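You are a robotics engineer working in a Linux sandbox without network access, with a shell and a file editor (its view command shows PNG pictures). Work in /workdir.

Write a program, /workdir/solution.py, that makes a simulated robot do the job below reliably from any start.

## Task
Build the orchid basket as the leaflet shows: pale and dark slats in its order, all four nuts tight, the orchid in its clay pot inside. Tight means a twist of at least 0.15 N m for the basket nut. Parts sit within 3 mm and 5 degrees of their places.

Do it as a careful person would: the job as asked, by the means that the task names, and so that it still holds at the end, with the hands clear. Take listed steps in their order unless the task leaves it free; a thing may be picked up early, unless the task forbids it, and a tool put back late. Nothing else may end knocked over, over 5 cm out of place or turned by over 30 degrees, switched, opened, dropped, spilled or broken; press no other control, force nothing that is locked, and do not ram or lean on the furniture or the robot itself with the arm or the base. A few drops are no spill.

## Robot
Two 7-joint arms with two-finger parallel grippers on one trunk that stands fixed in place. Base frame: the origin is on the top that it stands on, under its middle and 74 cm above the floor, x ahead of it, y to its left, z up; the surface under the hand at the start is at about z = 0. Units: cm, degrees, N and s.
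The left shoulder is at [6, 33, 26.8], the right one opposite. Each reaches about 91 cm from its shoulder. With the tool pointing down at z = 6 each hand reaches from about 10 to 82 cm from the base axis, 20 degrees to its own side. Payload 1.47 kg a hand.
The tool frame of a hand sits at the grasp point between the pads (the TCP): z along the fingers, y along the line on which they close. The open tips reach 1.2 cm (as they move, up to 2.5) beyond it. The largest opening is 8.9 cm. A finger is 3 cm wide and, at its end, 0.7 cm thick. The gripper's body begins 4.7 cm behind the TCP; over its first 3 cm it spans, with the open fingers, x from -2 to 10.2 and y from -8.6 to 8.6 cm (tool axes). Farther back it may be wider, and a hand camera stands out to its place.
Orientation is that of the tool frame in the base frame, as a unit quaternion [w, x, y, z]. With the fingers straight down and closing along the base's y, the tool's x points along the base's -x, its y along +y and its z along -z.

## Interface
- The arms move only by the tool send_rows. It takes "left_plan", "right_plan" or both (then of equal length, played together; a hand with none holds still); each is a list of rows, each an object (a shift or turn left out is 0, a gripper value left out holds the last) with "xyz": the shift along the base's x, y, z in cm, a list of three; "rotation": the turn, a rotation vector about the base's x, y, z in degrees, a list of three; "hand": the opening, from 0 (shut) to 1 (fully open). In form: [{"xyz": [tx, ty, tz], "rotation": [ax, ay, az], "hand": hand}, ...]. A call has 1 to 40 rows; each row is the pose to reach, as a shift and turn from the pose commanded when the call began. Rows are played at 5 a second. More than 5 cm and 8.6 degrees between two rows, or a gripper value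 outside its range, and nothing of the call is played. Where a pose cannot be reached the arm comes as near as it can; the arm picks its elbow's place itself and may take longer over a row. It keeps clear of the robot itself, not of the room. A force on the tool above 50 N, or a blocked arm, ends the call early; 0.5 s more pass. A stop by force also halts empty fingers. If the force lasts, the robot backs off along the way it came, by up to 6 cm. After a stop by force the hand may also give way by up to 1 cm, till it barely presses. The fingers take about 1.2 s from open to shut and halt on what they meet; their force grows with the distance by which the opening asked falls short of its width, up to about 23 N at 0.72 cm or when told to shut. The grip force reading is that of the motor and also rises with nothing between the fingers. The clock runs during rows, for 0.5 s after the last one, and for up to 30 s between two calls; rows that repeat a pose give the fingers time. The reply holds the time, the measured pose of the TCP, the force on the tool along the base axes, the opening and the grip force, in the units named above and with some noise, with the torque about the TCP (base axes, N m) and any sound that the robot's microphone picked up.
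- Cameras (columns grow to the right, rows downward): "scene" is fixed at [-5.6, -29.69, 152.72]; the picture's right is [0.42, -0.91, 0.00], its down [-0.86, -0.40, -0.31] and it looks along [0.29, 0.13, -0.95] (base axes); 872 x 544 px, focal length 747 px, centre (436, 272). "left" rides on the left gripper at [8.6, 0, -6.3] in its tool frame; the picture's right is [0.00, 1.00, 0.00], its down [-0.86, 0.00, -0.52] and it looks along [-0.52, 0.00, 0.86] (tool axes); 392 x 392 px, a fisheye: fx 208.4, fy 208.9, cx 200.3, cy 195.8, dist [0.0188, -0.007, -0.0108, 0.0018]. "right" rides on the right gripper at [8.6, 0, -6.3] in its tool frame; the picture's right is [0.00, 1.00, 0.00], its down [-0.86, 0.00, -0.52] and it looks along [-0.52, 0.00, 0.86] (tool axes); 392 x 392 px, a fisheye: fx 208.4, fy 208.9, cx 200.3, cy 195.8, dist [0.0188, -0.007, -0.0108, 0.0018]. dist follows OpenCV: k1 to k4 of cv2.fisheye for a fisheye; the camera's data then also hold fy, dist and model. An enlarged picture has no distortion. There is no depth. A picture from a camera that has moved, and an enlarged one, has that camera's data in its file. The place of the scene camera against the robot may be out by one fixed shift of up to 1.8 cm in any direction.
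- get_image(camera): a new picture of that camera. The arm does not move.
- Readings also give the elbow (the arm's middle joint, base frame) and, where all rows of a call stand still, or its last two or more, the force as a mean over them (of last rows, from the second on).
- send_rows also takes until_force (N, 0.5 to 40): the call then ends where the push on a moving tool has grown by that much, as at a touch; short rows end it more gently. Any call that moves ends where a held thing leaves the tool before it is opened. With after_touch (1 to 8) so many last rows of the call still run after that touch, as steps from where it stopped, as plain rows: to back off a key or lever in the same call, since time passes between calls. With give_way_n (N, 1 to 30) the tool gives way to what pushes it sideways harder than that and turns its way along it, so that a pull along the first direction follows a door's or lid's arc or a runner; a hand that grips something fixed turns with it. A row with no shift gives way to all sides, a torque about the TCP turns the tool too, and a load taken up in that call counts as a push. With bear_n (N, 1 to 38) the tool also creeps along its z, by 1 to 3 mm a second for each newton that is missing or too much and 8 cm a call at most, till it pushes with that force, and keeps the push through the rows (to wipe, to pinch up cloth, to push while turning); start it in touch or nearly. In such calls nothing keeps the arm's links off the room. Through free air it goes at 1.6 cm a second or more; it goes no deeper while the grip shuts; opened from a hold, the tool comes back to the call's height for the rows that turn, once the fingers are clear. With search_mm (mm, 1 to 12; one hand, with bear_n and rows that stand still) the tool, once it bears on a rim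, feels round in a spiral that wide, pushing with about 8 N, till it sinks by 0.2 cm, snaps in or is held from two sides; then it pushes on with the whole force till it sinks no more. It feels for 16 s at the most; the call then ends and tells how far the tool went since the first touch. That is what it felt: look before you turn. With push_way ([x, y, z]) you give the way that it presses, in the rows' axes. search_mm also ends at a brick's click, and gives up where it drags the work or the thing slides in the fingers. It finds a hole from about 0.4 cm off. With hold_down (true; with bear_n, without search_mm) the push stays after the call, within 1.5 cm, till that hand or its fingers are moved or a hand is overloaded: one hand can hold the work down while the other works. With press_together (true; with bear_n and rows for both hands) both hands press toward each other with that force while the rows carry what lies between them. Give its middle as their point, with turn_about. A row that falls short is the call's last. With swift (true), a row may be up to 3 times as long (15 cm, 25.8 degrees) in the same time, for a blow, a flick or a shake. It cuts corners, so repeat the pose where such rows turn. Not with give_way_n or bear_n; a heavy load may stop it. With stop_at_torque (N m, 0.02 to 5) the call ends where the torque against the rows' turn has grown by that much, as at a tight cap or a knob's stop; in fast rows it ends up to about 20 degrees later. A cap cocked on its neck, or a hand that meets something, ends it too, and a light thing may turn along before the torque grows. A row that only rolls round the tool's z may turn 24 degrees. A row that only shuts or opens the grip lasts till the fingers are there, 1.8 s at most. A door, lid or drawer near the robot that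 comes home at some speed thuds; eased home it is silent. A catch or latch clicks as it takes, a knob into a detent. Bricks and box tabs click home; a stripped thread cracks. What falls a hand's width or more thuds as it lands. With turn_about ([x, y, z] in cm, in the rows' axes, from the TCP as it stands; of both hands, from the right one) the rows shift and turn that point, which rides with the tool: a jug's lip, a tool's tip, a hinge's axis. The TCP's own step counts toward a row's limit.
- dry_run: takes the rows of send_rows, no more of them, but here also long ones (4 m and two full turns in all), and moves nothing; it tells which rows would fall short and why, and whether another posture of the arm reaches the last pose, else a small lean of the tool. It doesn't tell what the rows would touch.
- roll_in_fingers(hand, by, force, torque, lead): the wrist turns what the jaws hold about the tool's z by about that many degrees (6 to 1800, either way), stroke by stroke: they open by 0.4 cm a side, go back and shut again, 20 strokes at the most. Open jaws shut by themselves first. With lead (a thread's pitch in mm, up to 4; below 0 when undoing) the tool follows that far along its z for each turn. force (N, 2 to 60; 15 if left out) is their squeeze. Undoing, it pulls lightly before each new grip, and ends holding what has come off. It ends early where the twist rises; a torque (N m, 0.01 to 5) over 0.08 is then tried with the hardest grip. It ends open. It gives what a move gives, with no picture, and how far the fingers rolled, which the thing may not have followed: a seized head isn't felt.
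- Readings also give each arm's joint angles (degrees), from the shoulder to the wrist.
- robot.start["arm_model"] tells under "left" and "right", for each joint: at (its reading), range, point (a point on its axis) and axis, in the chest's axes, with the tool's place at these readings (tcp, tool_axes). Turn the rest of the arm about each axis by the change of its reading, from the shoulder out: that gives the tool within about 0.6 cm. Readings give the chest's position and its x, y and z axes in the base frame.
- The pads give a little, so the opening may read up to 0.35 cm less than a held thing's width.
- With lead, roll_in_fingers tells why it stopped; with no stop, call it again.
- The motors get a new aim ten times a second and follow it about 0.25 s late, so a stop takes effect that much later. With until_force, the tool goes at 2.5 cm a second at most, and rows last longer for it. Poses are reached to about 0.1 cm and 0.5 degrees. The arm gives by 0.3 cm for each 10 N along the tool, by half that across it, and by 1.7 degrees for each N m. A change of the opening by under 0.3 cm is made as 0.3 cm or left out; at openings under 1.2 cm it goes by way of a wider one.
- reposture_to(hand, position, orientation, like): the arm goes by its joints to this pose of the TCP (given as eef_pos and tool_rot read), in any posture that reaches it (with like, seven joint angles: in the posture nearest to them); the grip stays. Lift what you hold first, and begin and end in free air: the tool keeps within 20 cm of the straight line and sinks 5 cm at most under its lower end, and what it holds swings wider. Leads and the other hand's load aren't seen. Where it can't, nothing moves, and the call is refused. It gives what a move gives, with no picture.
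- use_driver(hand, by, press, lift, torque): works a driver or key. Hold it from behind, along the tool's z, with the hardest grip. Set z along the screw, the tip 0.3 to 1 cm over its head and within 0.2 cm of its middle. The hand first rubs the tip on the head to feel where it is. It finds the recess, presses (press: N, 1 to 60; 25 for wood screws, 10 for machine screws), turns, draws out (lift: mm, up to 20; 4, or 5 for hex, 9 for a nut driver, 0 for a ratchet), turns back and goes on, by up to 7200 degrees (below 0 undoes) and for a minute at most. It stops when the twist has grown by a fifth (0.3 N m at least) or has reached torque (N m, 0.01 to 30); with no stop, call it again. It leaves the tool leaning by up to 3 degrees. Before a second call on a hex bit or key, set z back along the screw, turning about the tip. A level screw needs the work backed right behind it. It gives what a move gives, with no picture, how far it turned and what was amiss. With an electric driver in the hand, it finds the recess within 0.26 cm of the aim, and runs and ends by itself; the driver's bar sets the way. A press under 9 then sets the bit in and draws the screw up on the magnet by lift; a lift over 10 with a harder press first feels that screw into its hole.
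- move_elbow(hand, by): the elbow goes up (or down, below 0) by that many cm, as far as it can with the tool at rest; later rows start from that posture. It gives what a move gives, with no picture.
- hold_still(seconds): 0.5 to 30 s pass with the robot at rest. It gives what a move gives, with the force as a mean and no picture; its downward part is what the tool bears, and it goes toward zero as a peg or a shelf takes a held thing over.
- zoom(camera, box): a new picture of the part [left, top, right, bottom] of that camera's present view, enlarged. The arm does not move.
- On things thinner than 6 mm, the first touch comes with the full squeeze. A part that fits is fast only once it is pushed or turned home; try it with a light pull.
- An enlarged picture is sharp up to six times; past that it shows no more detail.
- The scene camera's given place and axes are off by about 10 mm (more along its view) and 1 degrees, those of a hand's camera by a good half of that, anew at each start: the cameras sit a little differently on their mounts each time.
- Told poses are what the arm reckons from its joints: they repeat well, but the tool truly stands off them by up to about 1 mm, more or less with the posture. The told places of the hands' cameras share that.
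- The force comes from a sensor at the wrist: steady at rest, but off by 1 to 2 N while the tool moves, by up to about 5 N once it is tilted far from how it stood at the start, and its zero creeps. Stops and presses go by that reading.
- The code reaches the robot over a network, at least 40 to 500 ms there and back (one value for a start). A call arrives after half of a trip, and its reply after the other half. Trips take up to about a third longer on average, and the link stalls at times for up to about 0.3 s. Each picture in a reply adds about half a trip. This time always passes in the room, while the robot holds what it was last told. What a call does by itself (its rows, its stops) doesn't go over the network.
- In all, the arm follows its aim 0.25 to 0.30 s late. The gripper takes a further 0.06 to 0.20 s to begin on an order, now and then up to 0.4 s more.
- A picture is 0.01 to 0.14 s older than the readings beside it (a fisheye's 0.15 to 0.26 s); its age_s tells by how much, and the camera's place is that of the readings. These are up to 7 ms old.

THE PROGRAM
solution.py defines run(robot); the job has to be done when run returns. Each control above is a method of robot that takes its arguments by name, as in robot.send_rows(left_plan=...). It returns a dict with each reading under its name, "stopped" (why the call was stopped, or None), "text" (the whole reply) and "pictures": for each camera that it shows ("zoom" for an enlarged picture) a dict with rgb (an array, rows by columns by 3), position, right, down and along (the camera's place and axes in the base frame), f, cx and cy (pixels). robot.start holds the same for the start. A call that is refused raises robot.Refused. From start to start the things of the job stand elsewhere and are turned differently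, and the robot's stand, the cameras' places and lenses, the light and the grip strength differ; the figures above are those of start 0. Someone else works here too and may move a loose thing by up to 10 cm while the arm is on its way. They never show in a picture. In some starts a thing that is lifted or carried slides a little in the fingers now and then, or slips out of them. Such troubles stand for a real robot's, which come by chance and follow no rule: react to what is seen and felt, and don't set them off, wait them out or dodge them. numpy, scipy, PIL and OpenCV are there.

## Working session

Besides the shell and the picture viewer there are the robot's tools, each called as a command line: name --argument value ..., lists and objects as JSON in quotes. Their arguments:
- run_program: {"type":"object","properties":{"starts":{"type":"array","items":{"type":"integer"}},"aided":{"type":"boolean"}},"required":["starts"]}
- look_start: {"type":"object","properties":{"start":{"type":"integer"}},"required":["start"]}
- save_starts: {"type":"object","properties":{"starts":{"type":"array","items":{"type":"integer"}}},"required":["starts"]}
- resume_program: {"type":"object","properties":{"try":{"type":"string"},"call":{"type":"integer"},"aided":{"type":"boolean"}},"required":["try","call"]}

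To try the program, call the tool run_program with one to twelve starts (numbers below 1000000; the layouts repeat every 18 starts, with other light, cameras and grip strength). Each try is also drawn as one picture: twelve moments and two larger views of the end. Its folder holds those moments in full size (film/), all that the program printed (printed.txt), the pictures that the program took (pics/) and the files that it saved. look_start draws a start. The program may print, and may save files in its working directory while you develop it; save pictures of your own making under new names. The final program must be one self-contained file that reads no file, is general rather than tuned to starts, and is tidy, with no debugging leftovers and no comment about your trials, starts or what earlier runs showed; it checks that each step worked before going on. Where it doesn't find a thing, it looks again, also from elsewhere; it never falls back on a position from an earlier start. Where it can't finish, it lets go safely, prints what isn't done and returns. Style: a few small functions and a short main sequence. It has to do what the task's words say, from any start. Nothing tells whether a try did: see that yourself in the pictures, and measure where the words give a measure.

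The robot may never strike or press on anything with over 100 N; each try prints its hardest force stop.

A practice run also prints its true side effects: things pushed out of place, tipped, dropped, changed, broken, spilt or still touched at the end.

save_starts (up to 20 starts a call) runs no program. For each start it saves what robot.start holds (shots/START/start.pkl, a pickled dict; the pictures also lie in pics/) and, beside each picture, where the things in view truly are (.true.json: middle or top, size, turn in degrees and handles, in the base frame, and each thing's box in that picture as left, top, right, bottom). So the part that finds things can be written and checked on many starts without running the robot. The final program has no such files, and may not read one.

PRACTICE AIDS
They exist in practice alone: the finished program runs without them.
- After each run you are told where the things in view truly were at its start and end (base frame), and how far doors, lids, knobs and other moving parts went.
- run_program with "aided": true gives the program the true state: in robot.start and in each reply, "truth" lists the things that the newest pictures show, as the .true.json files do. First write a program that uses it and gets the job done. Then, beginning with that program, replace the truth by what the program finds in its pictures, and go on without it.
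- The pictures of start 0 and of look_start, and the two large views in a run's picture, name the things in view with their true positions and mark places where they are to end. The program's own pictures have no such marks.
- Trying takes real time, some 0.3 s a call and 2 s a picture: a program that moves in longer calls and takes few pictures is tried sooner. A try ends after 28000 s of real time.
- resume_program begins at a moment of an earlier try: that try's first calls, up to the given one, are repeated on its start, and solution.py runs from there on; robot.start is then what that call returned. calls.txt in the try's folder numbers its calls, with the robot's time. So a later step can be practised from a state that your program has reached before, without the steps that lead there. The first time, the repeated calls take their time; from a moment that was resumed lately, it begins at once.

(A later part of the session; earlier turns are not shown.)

```bash
cd /workdir && wc -l src/* && cat mk.sh
```

```text
  157 src/a_head.py
   60 src/b_view.py
  113 src/c_find.py
  223 src/d_fit.py
  168 src/e_arm.py
   92 src/f_table.py
  241 src/g_job.py
  176 src/h_steps.py
 1230 total
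#!/bin/bash
cat src/[a-z]_*.py dev.py $1 > solution.py; python3 -m py_compile solution.py
```

```bash
cd /workdir && cat src/a_head.py src/b_view.py src/c_find.py
```

```text
"""Builds the orchid basket: pot, seven layers of slats, four nuts, orchid.

Only the hand cameras are used. Lengths are in cm, angles in degrees, all in the base frame.
"""
from dataclasses import dataclass, replace
from itertools import product

import cv2
import numpy as np
from scipy.optimize import least_squares
from scipy.spatial import cKDTree
from scipy.spatial.transform import Rotation

# The kit, and the leaflet's layers from the floor up.
LAYERS = ("pale", "pale", "dark", "dark", "pale", "pale", "dark")
SLAT_LENGTH, SLAT_WIDTH, SLAT_HEIGHT, SLAT_HOLE = 15.6, 2.0, 1.2, 0.39
FLOOR_HALF, FLOOR_TOP = 8.0, 1.7
ROD_OFFSET, ROD_TOP, ROD_RADIUS, ROD_FACE = 6.0, 11.4, 0.3, 0.22
CORNERS = [(a, b) for a in (-ROD_OFFSET, ROD_OFFSET) for b in (-ROD_OFFSET, ROD_OFFSET)]
STACK_TOP = FLOOR_TOP + len(LAYERS) * SLAT_HEIGHT
POT_RADIUS, POT_HEIGHT, POT_BOTTOM = 2.9, 7.5, 0.5
NUT_RADIUS, NUT_HEIGHT, NUT_HOLE = 1.22, 1.6, 0.32
NUT_PITCH_MM, NUT_TWIST = 1.0, 0.22  # in N m, with a margin over the 0.15 asked for
STAND_RADIUS, STAND_TOP = 3.6, 0.5
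CANE_TOP, ORCHID_TOP = 18.6, 20.0  # over the orchid's foot
FLOWERS = np.array([[3.0, 0.35, 17.7], [5.45, 0.35, 18.9], [7.65, 0.35, 18.8]])

FULL_OPENING = 8.9
TRAVEL = 25.0  # the empty hand clears everything on the table at this height
LOWEST = 8.7  # beside the seated pot the hand goes no lower than this
UP = np.array([0.0, 0.0, 1.0])


@dataclass
class Grasp:
    """How a kind of part is taken from above."""
    width: float
    opening: float
    height: float  # of the TCP over the part's foot
    travel: float  # of the TCP while the part is carried
    turns: int  # the part looks the same in this many turned positions
    offsets: tuple = (0.0,)
    leans: tuple = (0.0, 12.0, -12.0, 22.0, -22.0)
    squeeze: float = 0.0  # the opening that is asked for to hold it


SLAT_GRASP = Grasp(SLAT_WIDTH, 3.3, 2.7, TRAVEL, 2, (0.0, 1.5, -1.5, 2.8, -2.8, 5.5, -5.5), (0.0, 12.0, -12.0, 22.0, -22.0, 35.0))
GRASPS = {"pale": SLAT_GRASP, "dark": SLAT_GRASP, "nut": Grasp(2.44, 3.8, 3.0, TRAVEL, 12),
          "pot": Grasp(5.7, 7.6, 7.2, 29.5, 12), "orchid": Grasp(1.12, 3.5, 17.5, 32.0, 1, (-0.3,), (0.0, 12.0, -12.0), 1.0)}


class Failed(Exception):
    """A step can't be finished."""


# ---------------------------------------------------------------- geometry

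def wrap(angle, period=360.0):
    return (angle + period / 2) % period - period / 2


def heading(yaw):
    turn = np.radians(yaw)
    return np.stack([np.cos(turn), np.sin(turn), 0 * turn], -1)


def bearing(vector):
    return np.degrees(np.arctan2(vector[1], vector[0]))


def gap(a, b):
    """Distance on the table between two places."""
    return np.linalg.norm(np.asarray(a)[..., :2] - np.asarray(b)[..., :2], axis=-1)


def at_height(place, z):
    return np.array([place[0], place[1], z], float)


def ramp(value, low, high):
    return np.clip((value - low) / (high - low), 0, 1)


def grid(middle, half_x, half_y, step, z, yaw=0.0):
    """Level grid of points round a place; its rows follow the heading."""
    along = np.arange(-round(half_x / step), round(half_x / step) + 1)[:, None, None] * step
    across = np.arange(-round(half_y / step), round(half_y / step) + 1)[None, :, None] * step
    return at_height(middle, z) + along * heading(yaw) + across * heading(yaw + 90)


def circle(middle, radius, z):
    return at_height(middle, z) + radius * heading(np.arange(0.0, 360, 20))


def pointing_down(yaw, lean=0.0):
    """Tool axes with the camera toward yaw; a lean swings the fingertips toward the camera's side."""
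    return Rotation.from_euler("ZXY", [yaw, 180, lean], degrees=True)


@dataclass
class Pose:
    """Of a hand: in the base frame or, as a hold, in the frame of the part that it holds."""
    place: np.ndarray
    yaw: float
    lean: float = 0.0

    @property
    def way(self):
        return heading(self.yaw) * np.sin(np.radians(self.lean)) - UP * np.cos(np.radians(self.lean))

    @property
    def turn(self):
        return pointing_down(self.yaw, self.lean)

    def at(self, z):
        return replace(self, place=at_height(self.place, z))

    def drawn_to(self, z):
        """Moved along its own fingers to height z."""
        return replace(self, place=self.place + self.way * (z - self.place[2]) / self.way[2])


@dataclass(eq=False)
class Thing:
    """A part, or a place for one; place is the middle of its foot."""
    kind: str
    place: np.ndarray
    yaw: float = 0.0
    score: float = 1.0

    def point(self, along, across, z):
        return at_height(self.place, z) + along * heading(self.yaw) + across * heading(self.yaw + 90)

    def local(self, points):
        shift = np.asarray(points)[..., :2] - self.place[:2]
        return shift @ heading(self.yaw)[:2], shift @ heading(self.yaw + 90)[:2]

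    def box(self, half, top):
        return np.array([self.point(a, b, z) for a in (-half, half) for b in (-half, half) for z in (0, top)])

    def locate(self, part):
        """A part whose place is given in this thing's frame."""
        return replace(part, place=self.point(*part.place), yaw=self.yaw + part.yaw)

    def turned(self):
        """The same part in each of the turned positions that look alike."""
        turns = GRASPS[self.kind].turns
        return [replace(self, yaw=self.yaw + 360 * k / turns) for k in range(turns)]

    def hand(self, hold):
        """The pose of a hand that has this hold on the part."""
        return Pose(self.point(*hold.place[:2], self.place[2] + hold.place[2]), self.yaw + hold.yaw, hold.lean)


def carried(hand, hold, points):
    """Where points of a held part are; they are given in the part's own frame."""
    return hand.place + (points - hold.place) @ (hand.turn * hold.turn.inv()).as_matrix().T

# ---------------------------------------------------------------- cameras

class View:
    """A picture with its camera; mount corrects the camera's told place and axes."""

    def __init__(self, picture, mount):
        told = Rotation.from_matrix(np.array([picture[k] for k in ("right", "down", "along")]).T)
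        self.picture = picture
        self.rgb = picture["rgb"].astype(np.float32)
        self.axes = (told * Rotation.from_rotvec(mount[3:], degrees=True)).as_matrix()
        self.eye = picture["position"] + told.apply(mount[:3])
        self.focal = np.array([picture["f"], picture.get("fy", picture["f"])])
        self.centre = np.array([picture["cx"], picture["cy"]])
        self.dist = picture.get("dist")

    def pixel(self, points):
        local = (np.asarray(points) - self.eye) @ self.axes
        side, depth = local[..., :2], local[..., 2:]
        if self.dist is None:
            return side / np.maximum(depth, 1e-3) * self.focal + self.centre
        radius = np.linalg.norm(side, axis=-1, keepdims=True) + 1e-9
        angle = np.minimum(np.arctan2(radius, depth), 1.4)
        bent = angle * np.polyval([*self.dist[::-1], 1.0], angle ** 2)
        return side / radius * bent * self.focal + self.centre

    def sample(self, points, image=None):
        """The picture, or a map made from it, at a 2-D array of points in the room."""
        where = np.clip(self.pixel(points), -9, 9999).astype(np.float32)
        return cv2.remap(self.rgb if image is None else image, where[..., 0], where[..., 1], cv2.INTER_LINEAR)

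    def shadow(self, points, z):
        """Where points appear when they are taken to lie at height z."""
        rays = np.asarray(points) - self.eye
        return self.eye + rays * (z - self.eye[2]) / np.minimum(rays[..., 2:], -1.0)


def colour_classes(rgb):
    """Soft maps of the materials, from colours relative to the green table's."""
    log = np.log(cv2.GaussianBlur(rgb, (0, 0), 0.7) + 8)
    red, blue, light = log[..., 0] - log[..., 1], log[..., 2] - log[..., 1], log[..., 1]
    green = (red < -0.07) & (blue < -0.03) & (blue > -0.35) & (light > 3.8)
    if green.sum() < 500:
        raise Failed("the table is not in view")
    red, blue, light = (channel - np.median(channel[green]) for channel in (red, blue, light))
    warm = ramp(red, 0.12, 0.24)
    return {
        "table": ramp(red, 0.16, 0.08) * ramp(abs(blue), 0.25, 0.12) * ramp(light, -1.1, -0.7),
        "wood": ramp(red, 0.22, 0.32),
        "pale": warm * ramp(blue, -0.02, -0.1) * ramp(light, -0.15, 0.05) * ramp(red, 0.52, 0.42),
        "dark": warm * ramp(blue, -0.14, -0.06) * ramp(light, 0.1, -0.05),
        "clay": ramp(red, 0.56, 0.68) * ramp(blue, 0.1, 0.0),
        "brass": ramp(red, 0.06, 0.14) * np.maximum(ramp(blue, -0.25, -0.45), ramp(light, 0.35, 0.5)),
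        "steel": ramp(red, 0.3, 0.24) * ramp(blue, 0.04, 0.12) * ramp(light, -0.4, -0.1),
        "black": ramp(light, -0.35, -0.6) * ramp(red, 0.33, 0.23) * ramp(blue, 0.02, 0.1),
        "flower": ramp(red, 0.28, 0.42) * ramp(blue, 0.18, 0.3),
        "cane": ramp(blue, -0.2, -0.35) * ramp(red, 0.3, 0.2) * ramp(light, -0.1, 0.6),
        "paper": ramp(red, 0.1, 0.16) * ramp(red, 0.34, 0.26) * ramp(blue, -0.12, -0.04) * ramp(light, -0.1, 0.05),
    }


# ---------------------------------------------------------------- finding things

def turn_to_flowers(view, orchid):
    """The orchid, turned the way its flowers point; its score is how well they show."""
    turned = [replace(orchid, yaw=yaw) for yaw in np.arange(0.0, 360, 1)]
    spikes = np.array([[turn.point(*flower) for flower in FLOWERS] for turn in turned]) + orchid.place[2] * UP
    blur = 0.5 * view.focal[0] / np.linalg.norm(spikes[0, 0] - view.eye)
    match = view.sample(spikes, cv2.GaussianBlur(colour_classes(view.rgb)["flower"], (0, 0), blur)).mean(1)
    return replace(turned[match.argmax()], score=match.max())


class Plan:
    """Material maps of one hand picture, seen from straight above."""

    STEP = 0.25

    def __init__(self, view, reach=32.0):
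        self.view = view
        self.reach = reach
        self.middle = view.eye + 8 * heading(bearing(view.axes[:, 2]))
        rows, columns = np.indices(view.rgb.shape[:2])
        seen = np.hypot(columns - view.centre[0], rows - view.centre[1]) < 1.0 * view.focal[0]
        seen &= rows < view.centre[1] + 0.14 * view.focal[1]
        self.classes = {name: (image * seen).astype(np.float32) for name, image in colour_classes(view.rgb).items()}
        self.classes["seen"] = seen.astype(np.float32)
        self.hidden = []

    def points(self, z):
        return grid(self.middle, self.reach, self.reach, self.STEP, z)

    def map(self, name, z):
        image = self.view.sample(self.points(z), self.classes[name])
        for corners in self.hidden:
            cells = (self.view.shadow(corners, z)[:, 1::-1] - self.middle[1::-1] + self.reach) / self.STEP
            cv2.fillConvexPoly(image, cv2.convexHull(np.round(cells).astype(np.int32)), 0)
        return image

    def mean(self, image, along, across, yaw=0.0):
        """Mean of a map over a turned rectangle, given by its two ranges, round each cell."""
        offsets = grid((0, 0), 10, 10, self.STEP, 0)
        u, v = Thing("", np.zeros(2), yaw).local(offsets)
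        weight = np.ones(u.shape)
        for value, (low, high) in ((u, along), (v, across)):
            weight *= ramp(np.minimum(value - low, high - value), -self.STEP / 2, self.STEP / 2)
        return cv2.filter2D(image, -1, (weight / weight.sum()).astype(np.float32), borderType=cv2.BORDER_CONSTANT)

    def ring(self, image, inner, outer):
        radius = gap(grid((0, 0), outer, outer, self.STEP, 0), (0, 0))
        weight = ((radius >= inner) & (radius <= outer)).astype(np.float32)
        return cv2.filter2D(image, -1, weight / weight.sum(), borderType=cv2.BORDER_CONSTANT)

    def peaks(self, kind, score, least, apart, yaws=None):
        points, found = self.points(0), []
        score = np.where(points[..., 0] > 5, score, 0)
        while score.max() > least:
            cell = np.unravel_index(score.argmax(), score.shape)
            found.append(Thing(kind, points[cell], 0.0 if yaws is None else yaws[cell], score[cell]))
            along, across = found[-1].local(points)
            score[(abs(along) < apart[0]) & (abs(across) < apart[1])] = 0
        return found

    def best_turn(self, kind, score_at, yaws, least, apart):
        scores = np.array([score_at(yaw) for yaw in yaws])
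        return self.peaks(kind, scores.max(0), least, apart, yaws[scores.argmax(0)])

    def slats(self, kind):
        own, table = self.map(kind, 0.9), self.map("table", 0.9)

        def score_at(yaw):
            halves = [self.mean(own, along, (-0.7, 0.7), yaw) for along in ((-7.5, 0), (0, 7.5))]
            flanks = [self.mean(table, (-7.5, 7.5), across, yaw) for across in ((-2.3, -1.5), (1.5, 2.3))]
            ends = [self.mean(own, along, (-0.7, 0.7), yaw) for along in ((-9.5, -8), (8, 9.5))]
            return np.minimum(*halves) * (0.4 + 0.3 * sum(flanks)) * (1 - 0.3 * sum(ends))

        return self.best_turn(kind, score_at, np.arange(0.0, 180, 4), 0.62, (9, 1.8))

    def nuts(self):
        score = self.ring(self.map("brass", 1.4), 0.4, 1.0) * self.ring(self.map("table", 1.4), 1.9, 2.6)
        return self.peaks("nut", score, 0.5, (2, 2))

    def pots(self, foot=0.0):
        rim, bottom = self.map("clay", foot + POT_HEIGHT), self.map("clay", foot)
        score = self.ring(rim, 0, 2.7) * (1 - self.ring(rim, 3.1, 4.0)) ** 0.5
        return self.peaks("pot", score if foot else score * self.ring(bottom, 0, 2.0), 0.55, (6, 6))[:1]

    def floors(self):
        wood, table = self.map("wood", FLOOR_TOP), self.map("table", FLOOR_TOP)

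        def score_at(yaw):
            sides = [self.mean(table, (8.2, 9.8), (-6, 6), yaw + turn) for turn in (0, 90, 180, 270)]
            return self.mean(wood, (-7, 7), (-7, 7), yaw) ** 3 * sum(sides) / 4

        return self.best_turn("basket", score_at, np.arange(0.0, 90, 5), 0.45, (16, 16))[:1]

    def orchids(self):
        stand = self.ring(self.map("black", STAND_TOP), 2.4, 3.4) * self.ring(self.map("table", STAND_TOP), 3.9, 4.9)
        stands = self.peaks("orchid", stand, 0.12, (7, 7))
        orchids = [turn_to_flowers(self.view, replace(stand, place=stand.place + STAND_TOP * UP)) for stand in stands]
        return [orchid for orchid in orchids if orchid.score > 0.1][:1]

    def leaflet_edge(self):
        score = self.mean(self.map("paper", 0), (0.3, 1.3), (-3, 3)) * self.mean(self.map("table", 0), (-1.3, -0.3), (-3, 3))
        return [thing.place for thing in self.peaks("leaflet", score, 0.7, (5, 3)) if thing.place[0] > 30]

    def table_span(self):
        """The values of y at which the table's top is seen."""
        return self.points(0)[0, (self.map("table", 0) > 0.9).sum(0) * self.STEP > 15, 1]

    def covers(self, thing):
        """Whether a thing would have shown well in this picture."""
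        corners = thing.box(4.0, 0)[None]
        return gap(thing.place, self.middle) < 0.5 * self.view.eye[2] and self.view.sample(corners, self.classes["seen"]).all()
```

```bash
cd /workdir && cat src/d_fit.py src/e_arm.py
```

```text
# ---------------------------------------------------------------- measuring things

def find_edges(view, points, outward, reach):
    """The first clear change of colour along each outward direction, and how strong it is."""
    steps = np.linspace(-reach, reach, 41)
    profiles = view.sample(points[:, None] + outward[:, None] * steps[:, None])
    slope = np.linalg.norm(np.gradient(cv2.GaussianBlur(profiles, (9, 1), 1.6), axis=1), axis=2)
    inner = slope[:, 1:-1]
    peak = (inner >= slope[:, :-2]) & (inner > slope[:, 2:]) & (inner > 0.6 * inner.max(1, keepdims=True))
    rows, at = np.arange(len(points)), peak.argmax(1) + 1
    before, top, after = (slope[rows, at + k] for k in (-1, 0, 1))
    nudge = np.clip(0.5 * (before - after) / (before - 2 * top + after - 1e-6), -0.5, 0.5)
    shift = steps[at] + nudge * (steps[1] - steps[0])
    return points + outward * shift[:, None], top * peak.any(1)


def fit_outline(view, outline, start, spread, reaches):
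    """Fits outline(values) -> (points, outward directions) to the picture's edges.

    Returns the values and the share of the outline that lies on an edge.
    """
    values = start = np.array(start, float)
    for reach in reaches:
        points, outward = outline(values)
        edges, strength = find_edges(view, points, outward, reach)
        seen = view.pixel(edges)
        normal = (view.pixel(edges + 0.01 * np.cross(UP, outward)) - seen)[:, ::-1] * [1, -1]
        normal /= ((view.pixel(edges + outward * 0.01) - seen) * normal).sum(1, keepdims=True) / 0.01
        weight = np.minimum(strength / (np.median(strength) + 1e-6), 1)

        def misses(trial):
            return ((view.pixel(outline(trial)[0]) - seen) * normal).sum(1)

        values = least_squares(lambda trial: np.r_[misses(trial) * weight / (0.12 * reach), (trial - start) / spread],
                               values, loss="cauchy", x_scale=spread).x
    return values, np.mean((abs(misses(values)) < 0.07) & (weight > 0.3))


def fit_circle(view, middle, radius, reaches, hole=False):
    """The middle of a level circle, and the share of it that was seen."""
    spokes = heading(np.arange(0.0, 360, 12))

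    def outline(values):
        return at_height(values, middle[2]) + values[2] * spokes, -spokes if hole else spokes

    values, share = fit_outline(view, outline, [*middle[:2], radius], [1, 1, 0.02], reaches)
    return at_height(values, middle[2]), share


def find_hole(view, near, radius, search):
    """The middle of a dark hole in a lighter level face, or None."""
    step = 0.05
    points = grid(near, search + 1, search + 1, step, near[2])
    light = cv2.GaussianBlur(view.sample(points)[..., 0], (0, 0), 0.25 * radius / step)
    round_it = np.round(heading(np.arange(0.0, 360, 45))[:, :2] * (radius + 0.28) / step).astype(int)
    face = np.min([np.roll(light, shift, (0, 1)) for shift in round_it], axis=0)
    depth = (face - cv2.GaussianBlur(light, (0, 0), 0.3 * radius / step)) / (face + 20) * (gap(points, near) < search)
    if depth.max() < 0.12:
        return None
    middle, share = fit_circle(view, points[np.unravel_index(depth.argmax(), depth.shape)], radius, (0.25, 0.2), True)
    return middle if share > 0.35 else None


def slat_holes(view, slat):
    return [find_hole(view, slat.point(along, 0, SLAT_HEIGHT), SLAT_HOLE, 0.8) for along in (-ROD_OFFSET, ROD_OFFSET)]


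def find_cane(view, orchid):
    """The orchid's exact place from the light top of its cane, or None."""
    step = 0.05
    points = grid(orchid.place, 2.5, 2.5, step, orchid.place[2] + CANE_TOP)
    shade = view.sample(points, colour_classes(view.rgb)["cane"])
    spot = cv2.GaussianBlur(shade, (0, 0), 0.2 / step) - cv2.GaussianBlur(shade, (0, 0), 0.6 / step)
    note("   cane", spot.max(), points[np.unravel_index(spot.argmax(), spot.shape)])
    if spot.max() < 0.1:
        return None
    return replace(orchid, place=points[np.unravel_index(spot.argmax(), spot.shape)] - CANE_TOP * UP)


def measure(view, thing):
    """A part's exact place from a close picture, or None if it isn't there."""
    if thing.kind in LAYERS:
        holes = slat_holes(view, thing)
        if any(hole is None for hole in holes) or abs(gap(*holes) - 2 * ROD_OFFSET) > 0.3:
            return None
        return replace(thing, place=at_height(sum(holes) / 2, 0), yaw=bearing(holes[1] - holes[0]))
    if thing.kind == "orchid":
        orchid = find_cane(view, thing)
        orchid = orchid and turn_to_flowers(view, orchid)
        return orchid if orchid and orchid.score > 0.1 else None
    if thing.kind == "nut":
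        middle = find_hole(view, thing.place + NUT_HEIGHT * UP, NUT_HOLE, 0.9)
        return None if middle is None else replace(thing, place=middle - NUT_HEIGHT * UP)
    middle, share = fit_circle(view, thing.place + POT_HEIGHT * UP, POT_RADIUS, (0.6, 0.3, 0.2))
    note("   measure", thing.kind, middle, share)
    return replace(thing, place=middle - POT_HEIGHT * UP) if share > 0.45 else None


def find_rods(view, basket, capped, search):
    """The basket's place roughly, from the nearest pattern of bare metal tips and of nuts on the capped rods."""
    step, classes, blobs = 0.1, colour_classes(view.rgb), []
    for name, z, size in (("steel", ROD_TOP - 0.5, 0.2), ("brass", STACK_TOP + NUT_HEIGHT - 0.2, 0.6)):
        metal = view.sample(grid(basket.place, search + 10, search + 10, step, z), classes[name])
        blobs.append(np.clip(cv2.GaussianBlur(metal, (0, 0), size / step) - cv2.GaussianBlur(metal, (0, 0), 3 * size / step), 0, 0.6))
    places, best = grid(basket.place, search, search, step, 0), replace(basket, score=-1)
    away = 0.005 * gap(places, basket.place)
    for turn in np.arange(-25.0, 25.1, 1):
        frame = Thing("", np.zeros(2), basket.yaw + turn)
        score = -0.002 * abs(turn) - away
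        for corner in CORNERS:
            i, j = np.round((frame.point(*corner, 0)[:2] + 10) / step).astype(int)
            score += blobs[corner in capped][i:i + len(places), j:j + len(places)] / len(CORNERS)
        if score.max() > best.score:
            best = Thing("basket", places[np.unravel_index(score.argmax(), score.shape)], frame.yaw, score.max())
    return best


def rod_outline(view, rod, capped):
    """Points on the outline of a rod's tip, or of the nut on it, and the direction from which each is sought."""
    if capped:
        spokes = heading(np.arange(0.0, 360, 18))
        return at_height(rod, STACK_TOP + NUT_HEIGHT) + NUT_RADIUS * spokes, spokes
    face = heading(bearing(rod - view.eye) + np.arange(0.0, 360, 30))
    sides = heading(bearing(rod - view.eye) + np.repeat([-90.0, 90.0], 4))
    flank = np.tile(np.linspace(STACK_TOP + 0.1, ROD_TOP - 0.7, 4), 2)[:, None] * UP
    return rod + np.r_[ROD_FACE * face + ROD_TOP * UP, ROD_RADIUS * sides + flank], np.r_[face, -sides]


def fit_rods(view, basket, corners, capped):
    """The basket's place from the outlines of these rods' tips; its score is the share that was seen."""

    def outline(values):
        frame = Thing("basket", values[:2], values[2])
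        parts = [rod_outline(view, frame.point(*corner, 0), corner in capped) for corner in corners]
        return [np.concatenate(column) for column in zip(*parts)]

    values, share = fit_outline(view, outline, [*basket.place[:2], basket.yaw], [1, 1, 2], (0.3, 0.2, 0.15))
    return Thing("basket", at_height(values, 0), values[2], share)


def along_grain(view, basket):
    """The bare floor, turned so that its heading follows the grain of its wood."""
    shade = np.log(view.sample(grid(basket.place, 7, 7, 0.1, FLOOR_TOP, basket.yaw)).sum(2) + 20)
    shade = cv2.GaussianBlur(shade, (0, 0), 2)
    along, across = (np.abs(np.median(np.diff(shade, axis=axis), axis=1 - axis)).mean() for axis in (0, 1))
    note("grain", along * 1000, across * 1000, basket.yaw)
    return replace(basket, yaw=basket.yaw + (90 if along > across else 0))


def top_edges(kind):
    """Points on the edges of a slat's or a nut's top, in its own frame, and the outward direction at each."""
    along, across, spokes = heading(0.0), heading(90.0), heading(np.arange(0.0, 360, 24))
    if kind == "nut":
        return np.r_[NUT_RADIUS * spokes, NUT_HOLE * spokes] + NUT_HEIGHT * UP, np.r_[spokes, -spokes]
    side, end = np.linspace(-7.5, 7.5, 21)[:, None] * along, np.linspace(-0.7, 0.7, 5)[:, None] * across
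    parts = [(sign * ROD_OFFSET * along + SLAT_HOLE * spokes, -spokes) for sign in (1, -1)]
    parts += [(side + sign * SLAT_WIDTH / 2 * across, [sign * across] * len(side)) for sign in (1, -1)]
    parts += [(end + sign * SLAT_LENGTH / 2 * along, [sign * along] * len(end)) for sign in (1, -1)]
    points, outward = (np.concatenate(column) for column in zip(*parts))
    return points + SLAT_HEIGHT * UP, outward


def find_hold(view, hand, hold, kind):
    """Roughly how a part sits in the fingers, where it may have slid or tipped."""
    points, outward = top_edges(kind)
    log = cv2.GaussianBlur(np.log(view.rgb + 20), (0, 0), 0.8)
    slopes = np.dstack([np.linalg.norm(np.gradient(log, axis=axis), axis=2) for axis in (0, 1)])
    slopes /= slopes + 0.05
    slides = np.array(list(product(np.arange(-2.5, 2.51, 0.1), [0], np.arange(-0.8, 0.81, 0.1))))
    trials = []
    for tip in np.arange(-15.0, 15.1, 1):
        seen = view.sample(carried(hand, replace(hold, lean=hold.lean + tip), points - slides[:, None]), slopes)
        match = (seen * abs(outward[:, :2])).sum(2).mean(1) - 0.03 * abs(slides[:, 2]) - 0.002 * abs(tip)
        trials.append((match.max(), tip, match.argmax()))
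    _, tip, slide = max(trials)
    return Pose(hold.place + slides[slide], hold.yaw, hold.lean + tip)


def fit_hold(view, hand, hold, kind, turns):
    """Exactly how a part sits in the fingers, and the share of its outline that was seen.

    turns tells by how many degrees the yaw and the lean of the given hold may be out.
    """
    points, outward = top_edges(kind)
    inside = (abs(view.pixel(carried(hand, hold, points)) / len(view.rgb) - 0.5) < 0.46).all(1)
    points, outward = points[inside], outward[inside]

    def outline(values):
        on, beside = carried(hand, Pose(values[:3], *values[3:]), np.array([points, points + outward]))
        return on, beside - on

    values, share = fit_outline(view, outline, [*hold.place, hold.yaw, hold.lean], [0.3, 0.3, 0.3, *turns], (0.2, 0.15, 0.15))
    return Pose(values[:3], *values[3:]), share


def fit_mount(views):
    """How a hand camera really sits, from the slats' holes as seen from several poses."""
    marks, sightings = [], []
    for number, view in enumerate(views):
        plan = Plan(view, 22.0)
        for slat in plan.slats("pale") + plan.slats("dark"):
            for hole in slat_holes(view, slat):
                if hole is None or gap(hole, view.eye) > 1.3 * view.eye[2]:
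                    continue
                known = [k for k, mark in enumerate(marks) if gap(mark, hole) < 2.0]
                marks += [] if known else [hole]
                sightings.append((number, known[0] if known else len(marks) - 1, *view.pixel(hole)))
    if len(sightings) - len(marks) < 10:
        return None
    sightings = np.array(sightings)
    numbers, which = sightings[:, :2].T.astype(int)

    def misses(values):
        places = np.c_[values[6:].reshape(-1, 2), np.full(len(marks), SLAT_HEIGHT)]
        pixels = np.array([View(view.picture, values[:6]).pixel(places) for view in views])
        return np.r_[(pixels[numbers, which] - sightings[:, 2:]).ravel() / 0.4, values[:6]]

    start = np.r_[np.zeros(6), np.array(marks)[:, :2].ravel()]
    fit = least_squares(misses, least_squares(misses, start, loss="soft_l1").x, loss="cauchy")
    note("mount", fit.x[:6], len(sightings), len(marks), np.median(abs(fit.fun)) * 0.4)
    return fit.x[:6] if np.median(abs(fit.fun)) < 1.2 else None



# ---------------------------------------------------------------- arms

def finger_reach(opening):
    """How far the fingertips stand out beyond the TCP."""
    return np.sqrt(30.25 - (opening / 2 - 0.9) ** 2) - 3


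def clearance(pose, opening, obstacles):
    """The least distance from the hand, and the way it comes in by, to any of these points."""
    tip, half = finger_reach(opening), opening / 2
    back, front, side, end = np.array([
        (-1.5, 1.5, half + 0.75, tip), (-1.5, 1.5, half + 1.35, tip - 1.4), (-1.5, 1.5, half + 2.0, tip - 3.3),
        (-1.5, 1.5, half + 3.4, tip - 4.6), (-0.9, 0.9, 5.7 + 0.34 * opening, tip - 6.0),
        (-3.0, 3.0, 5.3, -4.5), (-3.9, 3.9, 5.3, -8.0), (-5.8, 11.0, 2.5, -8.5), (7.0, 11.0, 2.5, -6.0),
    ]).T[..., None]
    x, y, z = ((obstacles[gap(obstacles, pose.place) < 26] - pose.place) @ pose.turn.as_matrix()).T
    return np.max([back - x, x - front, abs(y) - side, z - end], axis=0).min(initial=9.0)


class Arm:
    def __init__(self, robot, side, readings):
        self.robot, self.side, self.readings = robot, side, readings
        self.model = {name: np.array(value) for name, value in robot.start["arm_model"][side].items()}
        self.outward = 1 if side == "left" else -1
        self.shoulder = self.model["point"][0] + robot.start["chest position"]
        self.mount = np.zeros(6)
        self.wall = self.shoulder[1] + 14 if side == "left" else np.inf  # the y that the arm stays short of

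    def read(self, name):
        return np.array(self.readings[f"{self.side}_{name}"])

    def call(self, control, **arguments):
        reply = getattr(self.robot, control)(**arguments)
        self.readings.update(reply)
        return reply

    @property
    def turn(self):
        return Rotation.from_quat(np.roll(self.read("tool_rot"), -1))

    @property
    def pose(self):
        yaw = bearing(self.turn.apply([0, 1, 0])) + 90
        return Pose(self.read("eef_pos"), yaw, (pointing_down(yaw).inv() * self.turn).as_rotvec(degrees=True)[1])

    @property
    def width(self):
        return float(self.read("grip_width"))

    def holds(self, kind):
        return abs(self.width - GRASPS[kind].width) < 0.4 and self.read("grasp_force") > 1.5

    def twist(self, pose):
        """How far the wrist is turned from having the camera on the far side of the hand."""
        return wrap(pose.yaw - bearing(pose.place - self.shoulder))

    def reaches(self, pose):
        """Whether the arm gets there with its elbow up, well within its joints' ranges and clear of the wall."""
        flange, twist = pose.place - 24.7 * pose.way - self.shoulder, abs(self.twist(pose))
        offset = np.cross(pose.way, np.cross(at_height(flange, 0), pose.way))
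        wrist = flange - 7.6 * offset / np.linalg.norm(offset)
        return (15.3 < np.linalg.norm(wrist) < 63.5 and twist < 145 and self.shoulder[1] + wrist[1] + 8 < self.wall
                and min(np.hypot(*flange[:2]), gap(pose.place, self.shoulder)) > 13 + twist / 30)

    def links(self, angles):
        """The joints' points and axes, the TCP and the tool's axes at these joint angles."""
        changes = Rotation.from_rotvec(self.model["axis"] * (angles - self.model["at"])[:, None], degrees=True).as_matrix()
        turn, shift, points, axes = np.eye(3), self.shoulder - self.model["point"][0], [], []
        for point, axis, change in zip(self.model["point"], self.model["axis"], changes):
            points.append(turn @ point + shift)
            axes.append(turn @ axis)
            turn = turn @ change
            shift = points[-1] - turn @ point
        return points, axes, turn @ self.model["tcp"] + shift, turn @ self.model["tool_axes"].T

    def posture(self, pose):
        """Joint angles for a pose, with the elbow as high as the wall allows."""
        goal = pose.turn.as_matrix()

        def misses(angles):
            points, axes, tcp, tool = self.links(angles)
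            elbow = points[3][1] + max(8 * axes[3][1], 0) + 5
            return np.r_[tcp - pose.place, 30 * (tool - goal).ravel(), 0.003 * angles[2], 0.3 * max(elbow - self.wall, 0)]

        azimuth = bearing(pose.place - self.shoulder)
        plain = [-0.7 * self.outward * azimuth, -15, 0, 130, 0, 70, self.outward * self.twist(pose)]
        return least_squares(misses, plain, xtol=1e-4).x

    def is_at(self, pose, within):
        return np.linalg.norm(self.pose.place - pose.place) < within and (self.turn * pose.turn.inv()).magnitude() < 0.1 * within

    def reposture(self, pose):
        try:
            reply = self.call("reposture_to", hand=self.side, position=pose.place.tolist(),
                              orientation=np.roll(pose.turn.as_quat(), 1).tolist(), like=self.posture(pose).tolist())
        except self.robot.Refused as e:
            note("REFUSED", self.side, pose.place, pose.yaw, pose.lean, str(e)[:200])
            return False
        return not reply["stopped"]

    def swing(self, goal):
        """A move above everything, round the shoulder, in legs that end in chosen postures. True on arrival."""
        self.rise(min(goal.place[2], TRAVEL))
        if self.is_at(goal, 0.5):
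            return True
        start, end = (np.array([gap(pose.place, self.shoulder), bearing(pose.place - self.shoulder),
                                pose.place[2], self.twist(pose), pose.lean]) for pose in (self.pose, goal))
        wrist = self.outward * self.read("joint angles")[6]
        start[3] = wrist + wrap(start[3] - wrist)
        shares = np.linspace(0, 1, int(max(abs(end - start)[:2] / (20, 50))) + 2)
        astray = abs(self.posture(self.pose) - self.read("joint angles"))[2] > 10
        for radius, azimuth, z, twist, lean in start + (end - start) * shares[0 if astray else 1:, None]:
            if not self.reposture(Pose(at_height(self.shoulder + radius * heading(azimuth), z), azimuth + twist, lean)):
                return False
        return self.is_at(goal, 0.5)

    def play(self, rows, **options):
        """Plays rows with this hand. False if something stopped them."""
        return not self.call("send_rows", **{f"{self.side}_plan": rows}, **options)["stopped"]

    def move(self, goal, step=4.0, rest=0, **options):
        """A straight move, with rows at rest after it. False if something stopped it."""
        here, turn = self.pose.place, (goal.turn * self.turn.inv()).as_rotvec(degrees=True)
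        count = min(int(max(np.linalg.norm(goal.place - here) / step, np.linalg.norm(turn) / 7)) + 1, 40 - rest)
        rows = [{"xyz": ((goal.place - here) * share).tolist(), "rotation": (turn * share).tolist()}
                for share in np.minimum(np.arange(1, count + rest + 1) / count, 1)]
        return self.play(rows, **options)

    def rise(self, z):
        """Draws the hand back along its fingers to height z."""
        for _ in range(3):
            if self.pose.place[2] < z - 1:
                self.move(self.pose.drawn_to(z), 3.0)

    def feel(self, goal, rest=0, step=0.5, force=4.0):
        """A slow straight move that ends at a touch. True on arrival."""
        return self.move(goal, step, rest, until_force=force) and self.is_at(goal, 0.5)

    def settle(self, goal):
        """A short move that is corrected until the readings agree."""
        for _ in range(4):
            if not self.move(goal, 1.0, rest=2):
                return False
            if gap(self.pose.place, goal.place) < 0.06 and abs(wrap(self.pose.yaw - goal.yaw)) < 0.35:
                break
        return self.is_at(goal, 0.3)

    def grip(self, opening):
        if abs(opening - self.width) > 0.2:
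            self.play([{"hand": opening / FULL_OPENING}])

    def roll(self, angle):
        """Screws what is between the fingers on or off. Returns the angle rolled and why it stopped, if it did."""
        reply = self.call("roll_in_fingers", hand=self.side, by=angle, lead=float(np.sign(angle)) * NUT_PITCH_MM, torque=NUT_TWIST)
        return reply["fingers rolled"], reply["stopped"]

    def look(self):
        return View(self.call("get_image", camera=self.side)["pictures"][self.side], self.mount)

    def zoom(self, view, points):
        """An enlarged picture of points that lie in a view just taken."""
        pixels = view.pixel(points).reshape(-1, 2)
        half = np.clip(np.ptp(pixels, axis=0).max() / 2, 30, 150)
        middle = np.clip((pixels.max(0) + pixels.min(0)) / 2, half, len(view.rgb) - half)
        box = [*(middle - half).tolist(), *(middle + half).tolist()]
        return View(self.call("zoom", camera=self.side, box=box)["pictures"]["zoom"], self.mount)
```

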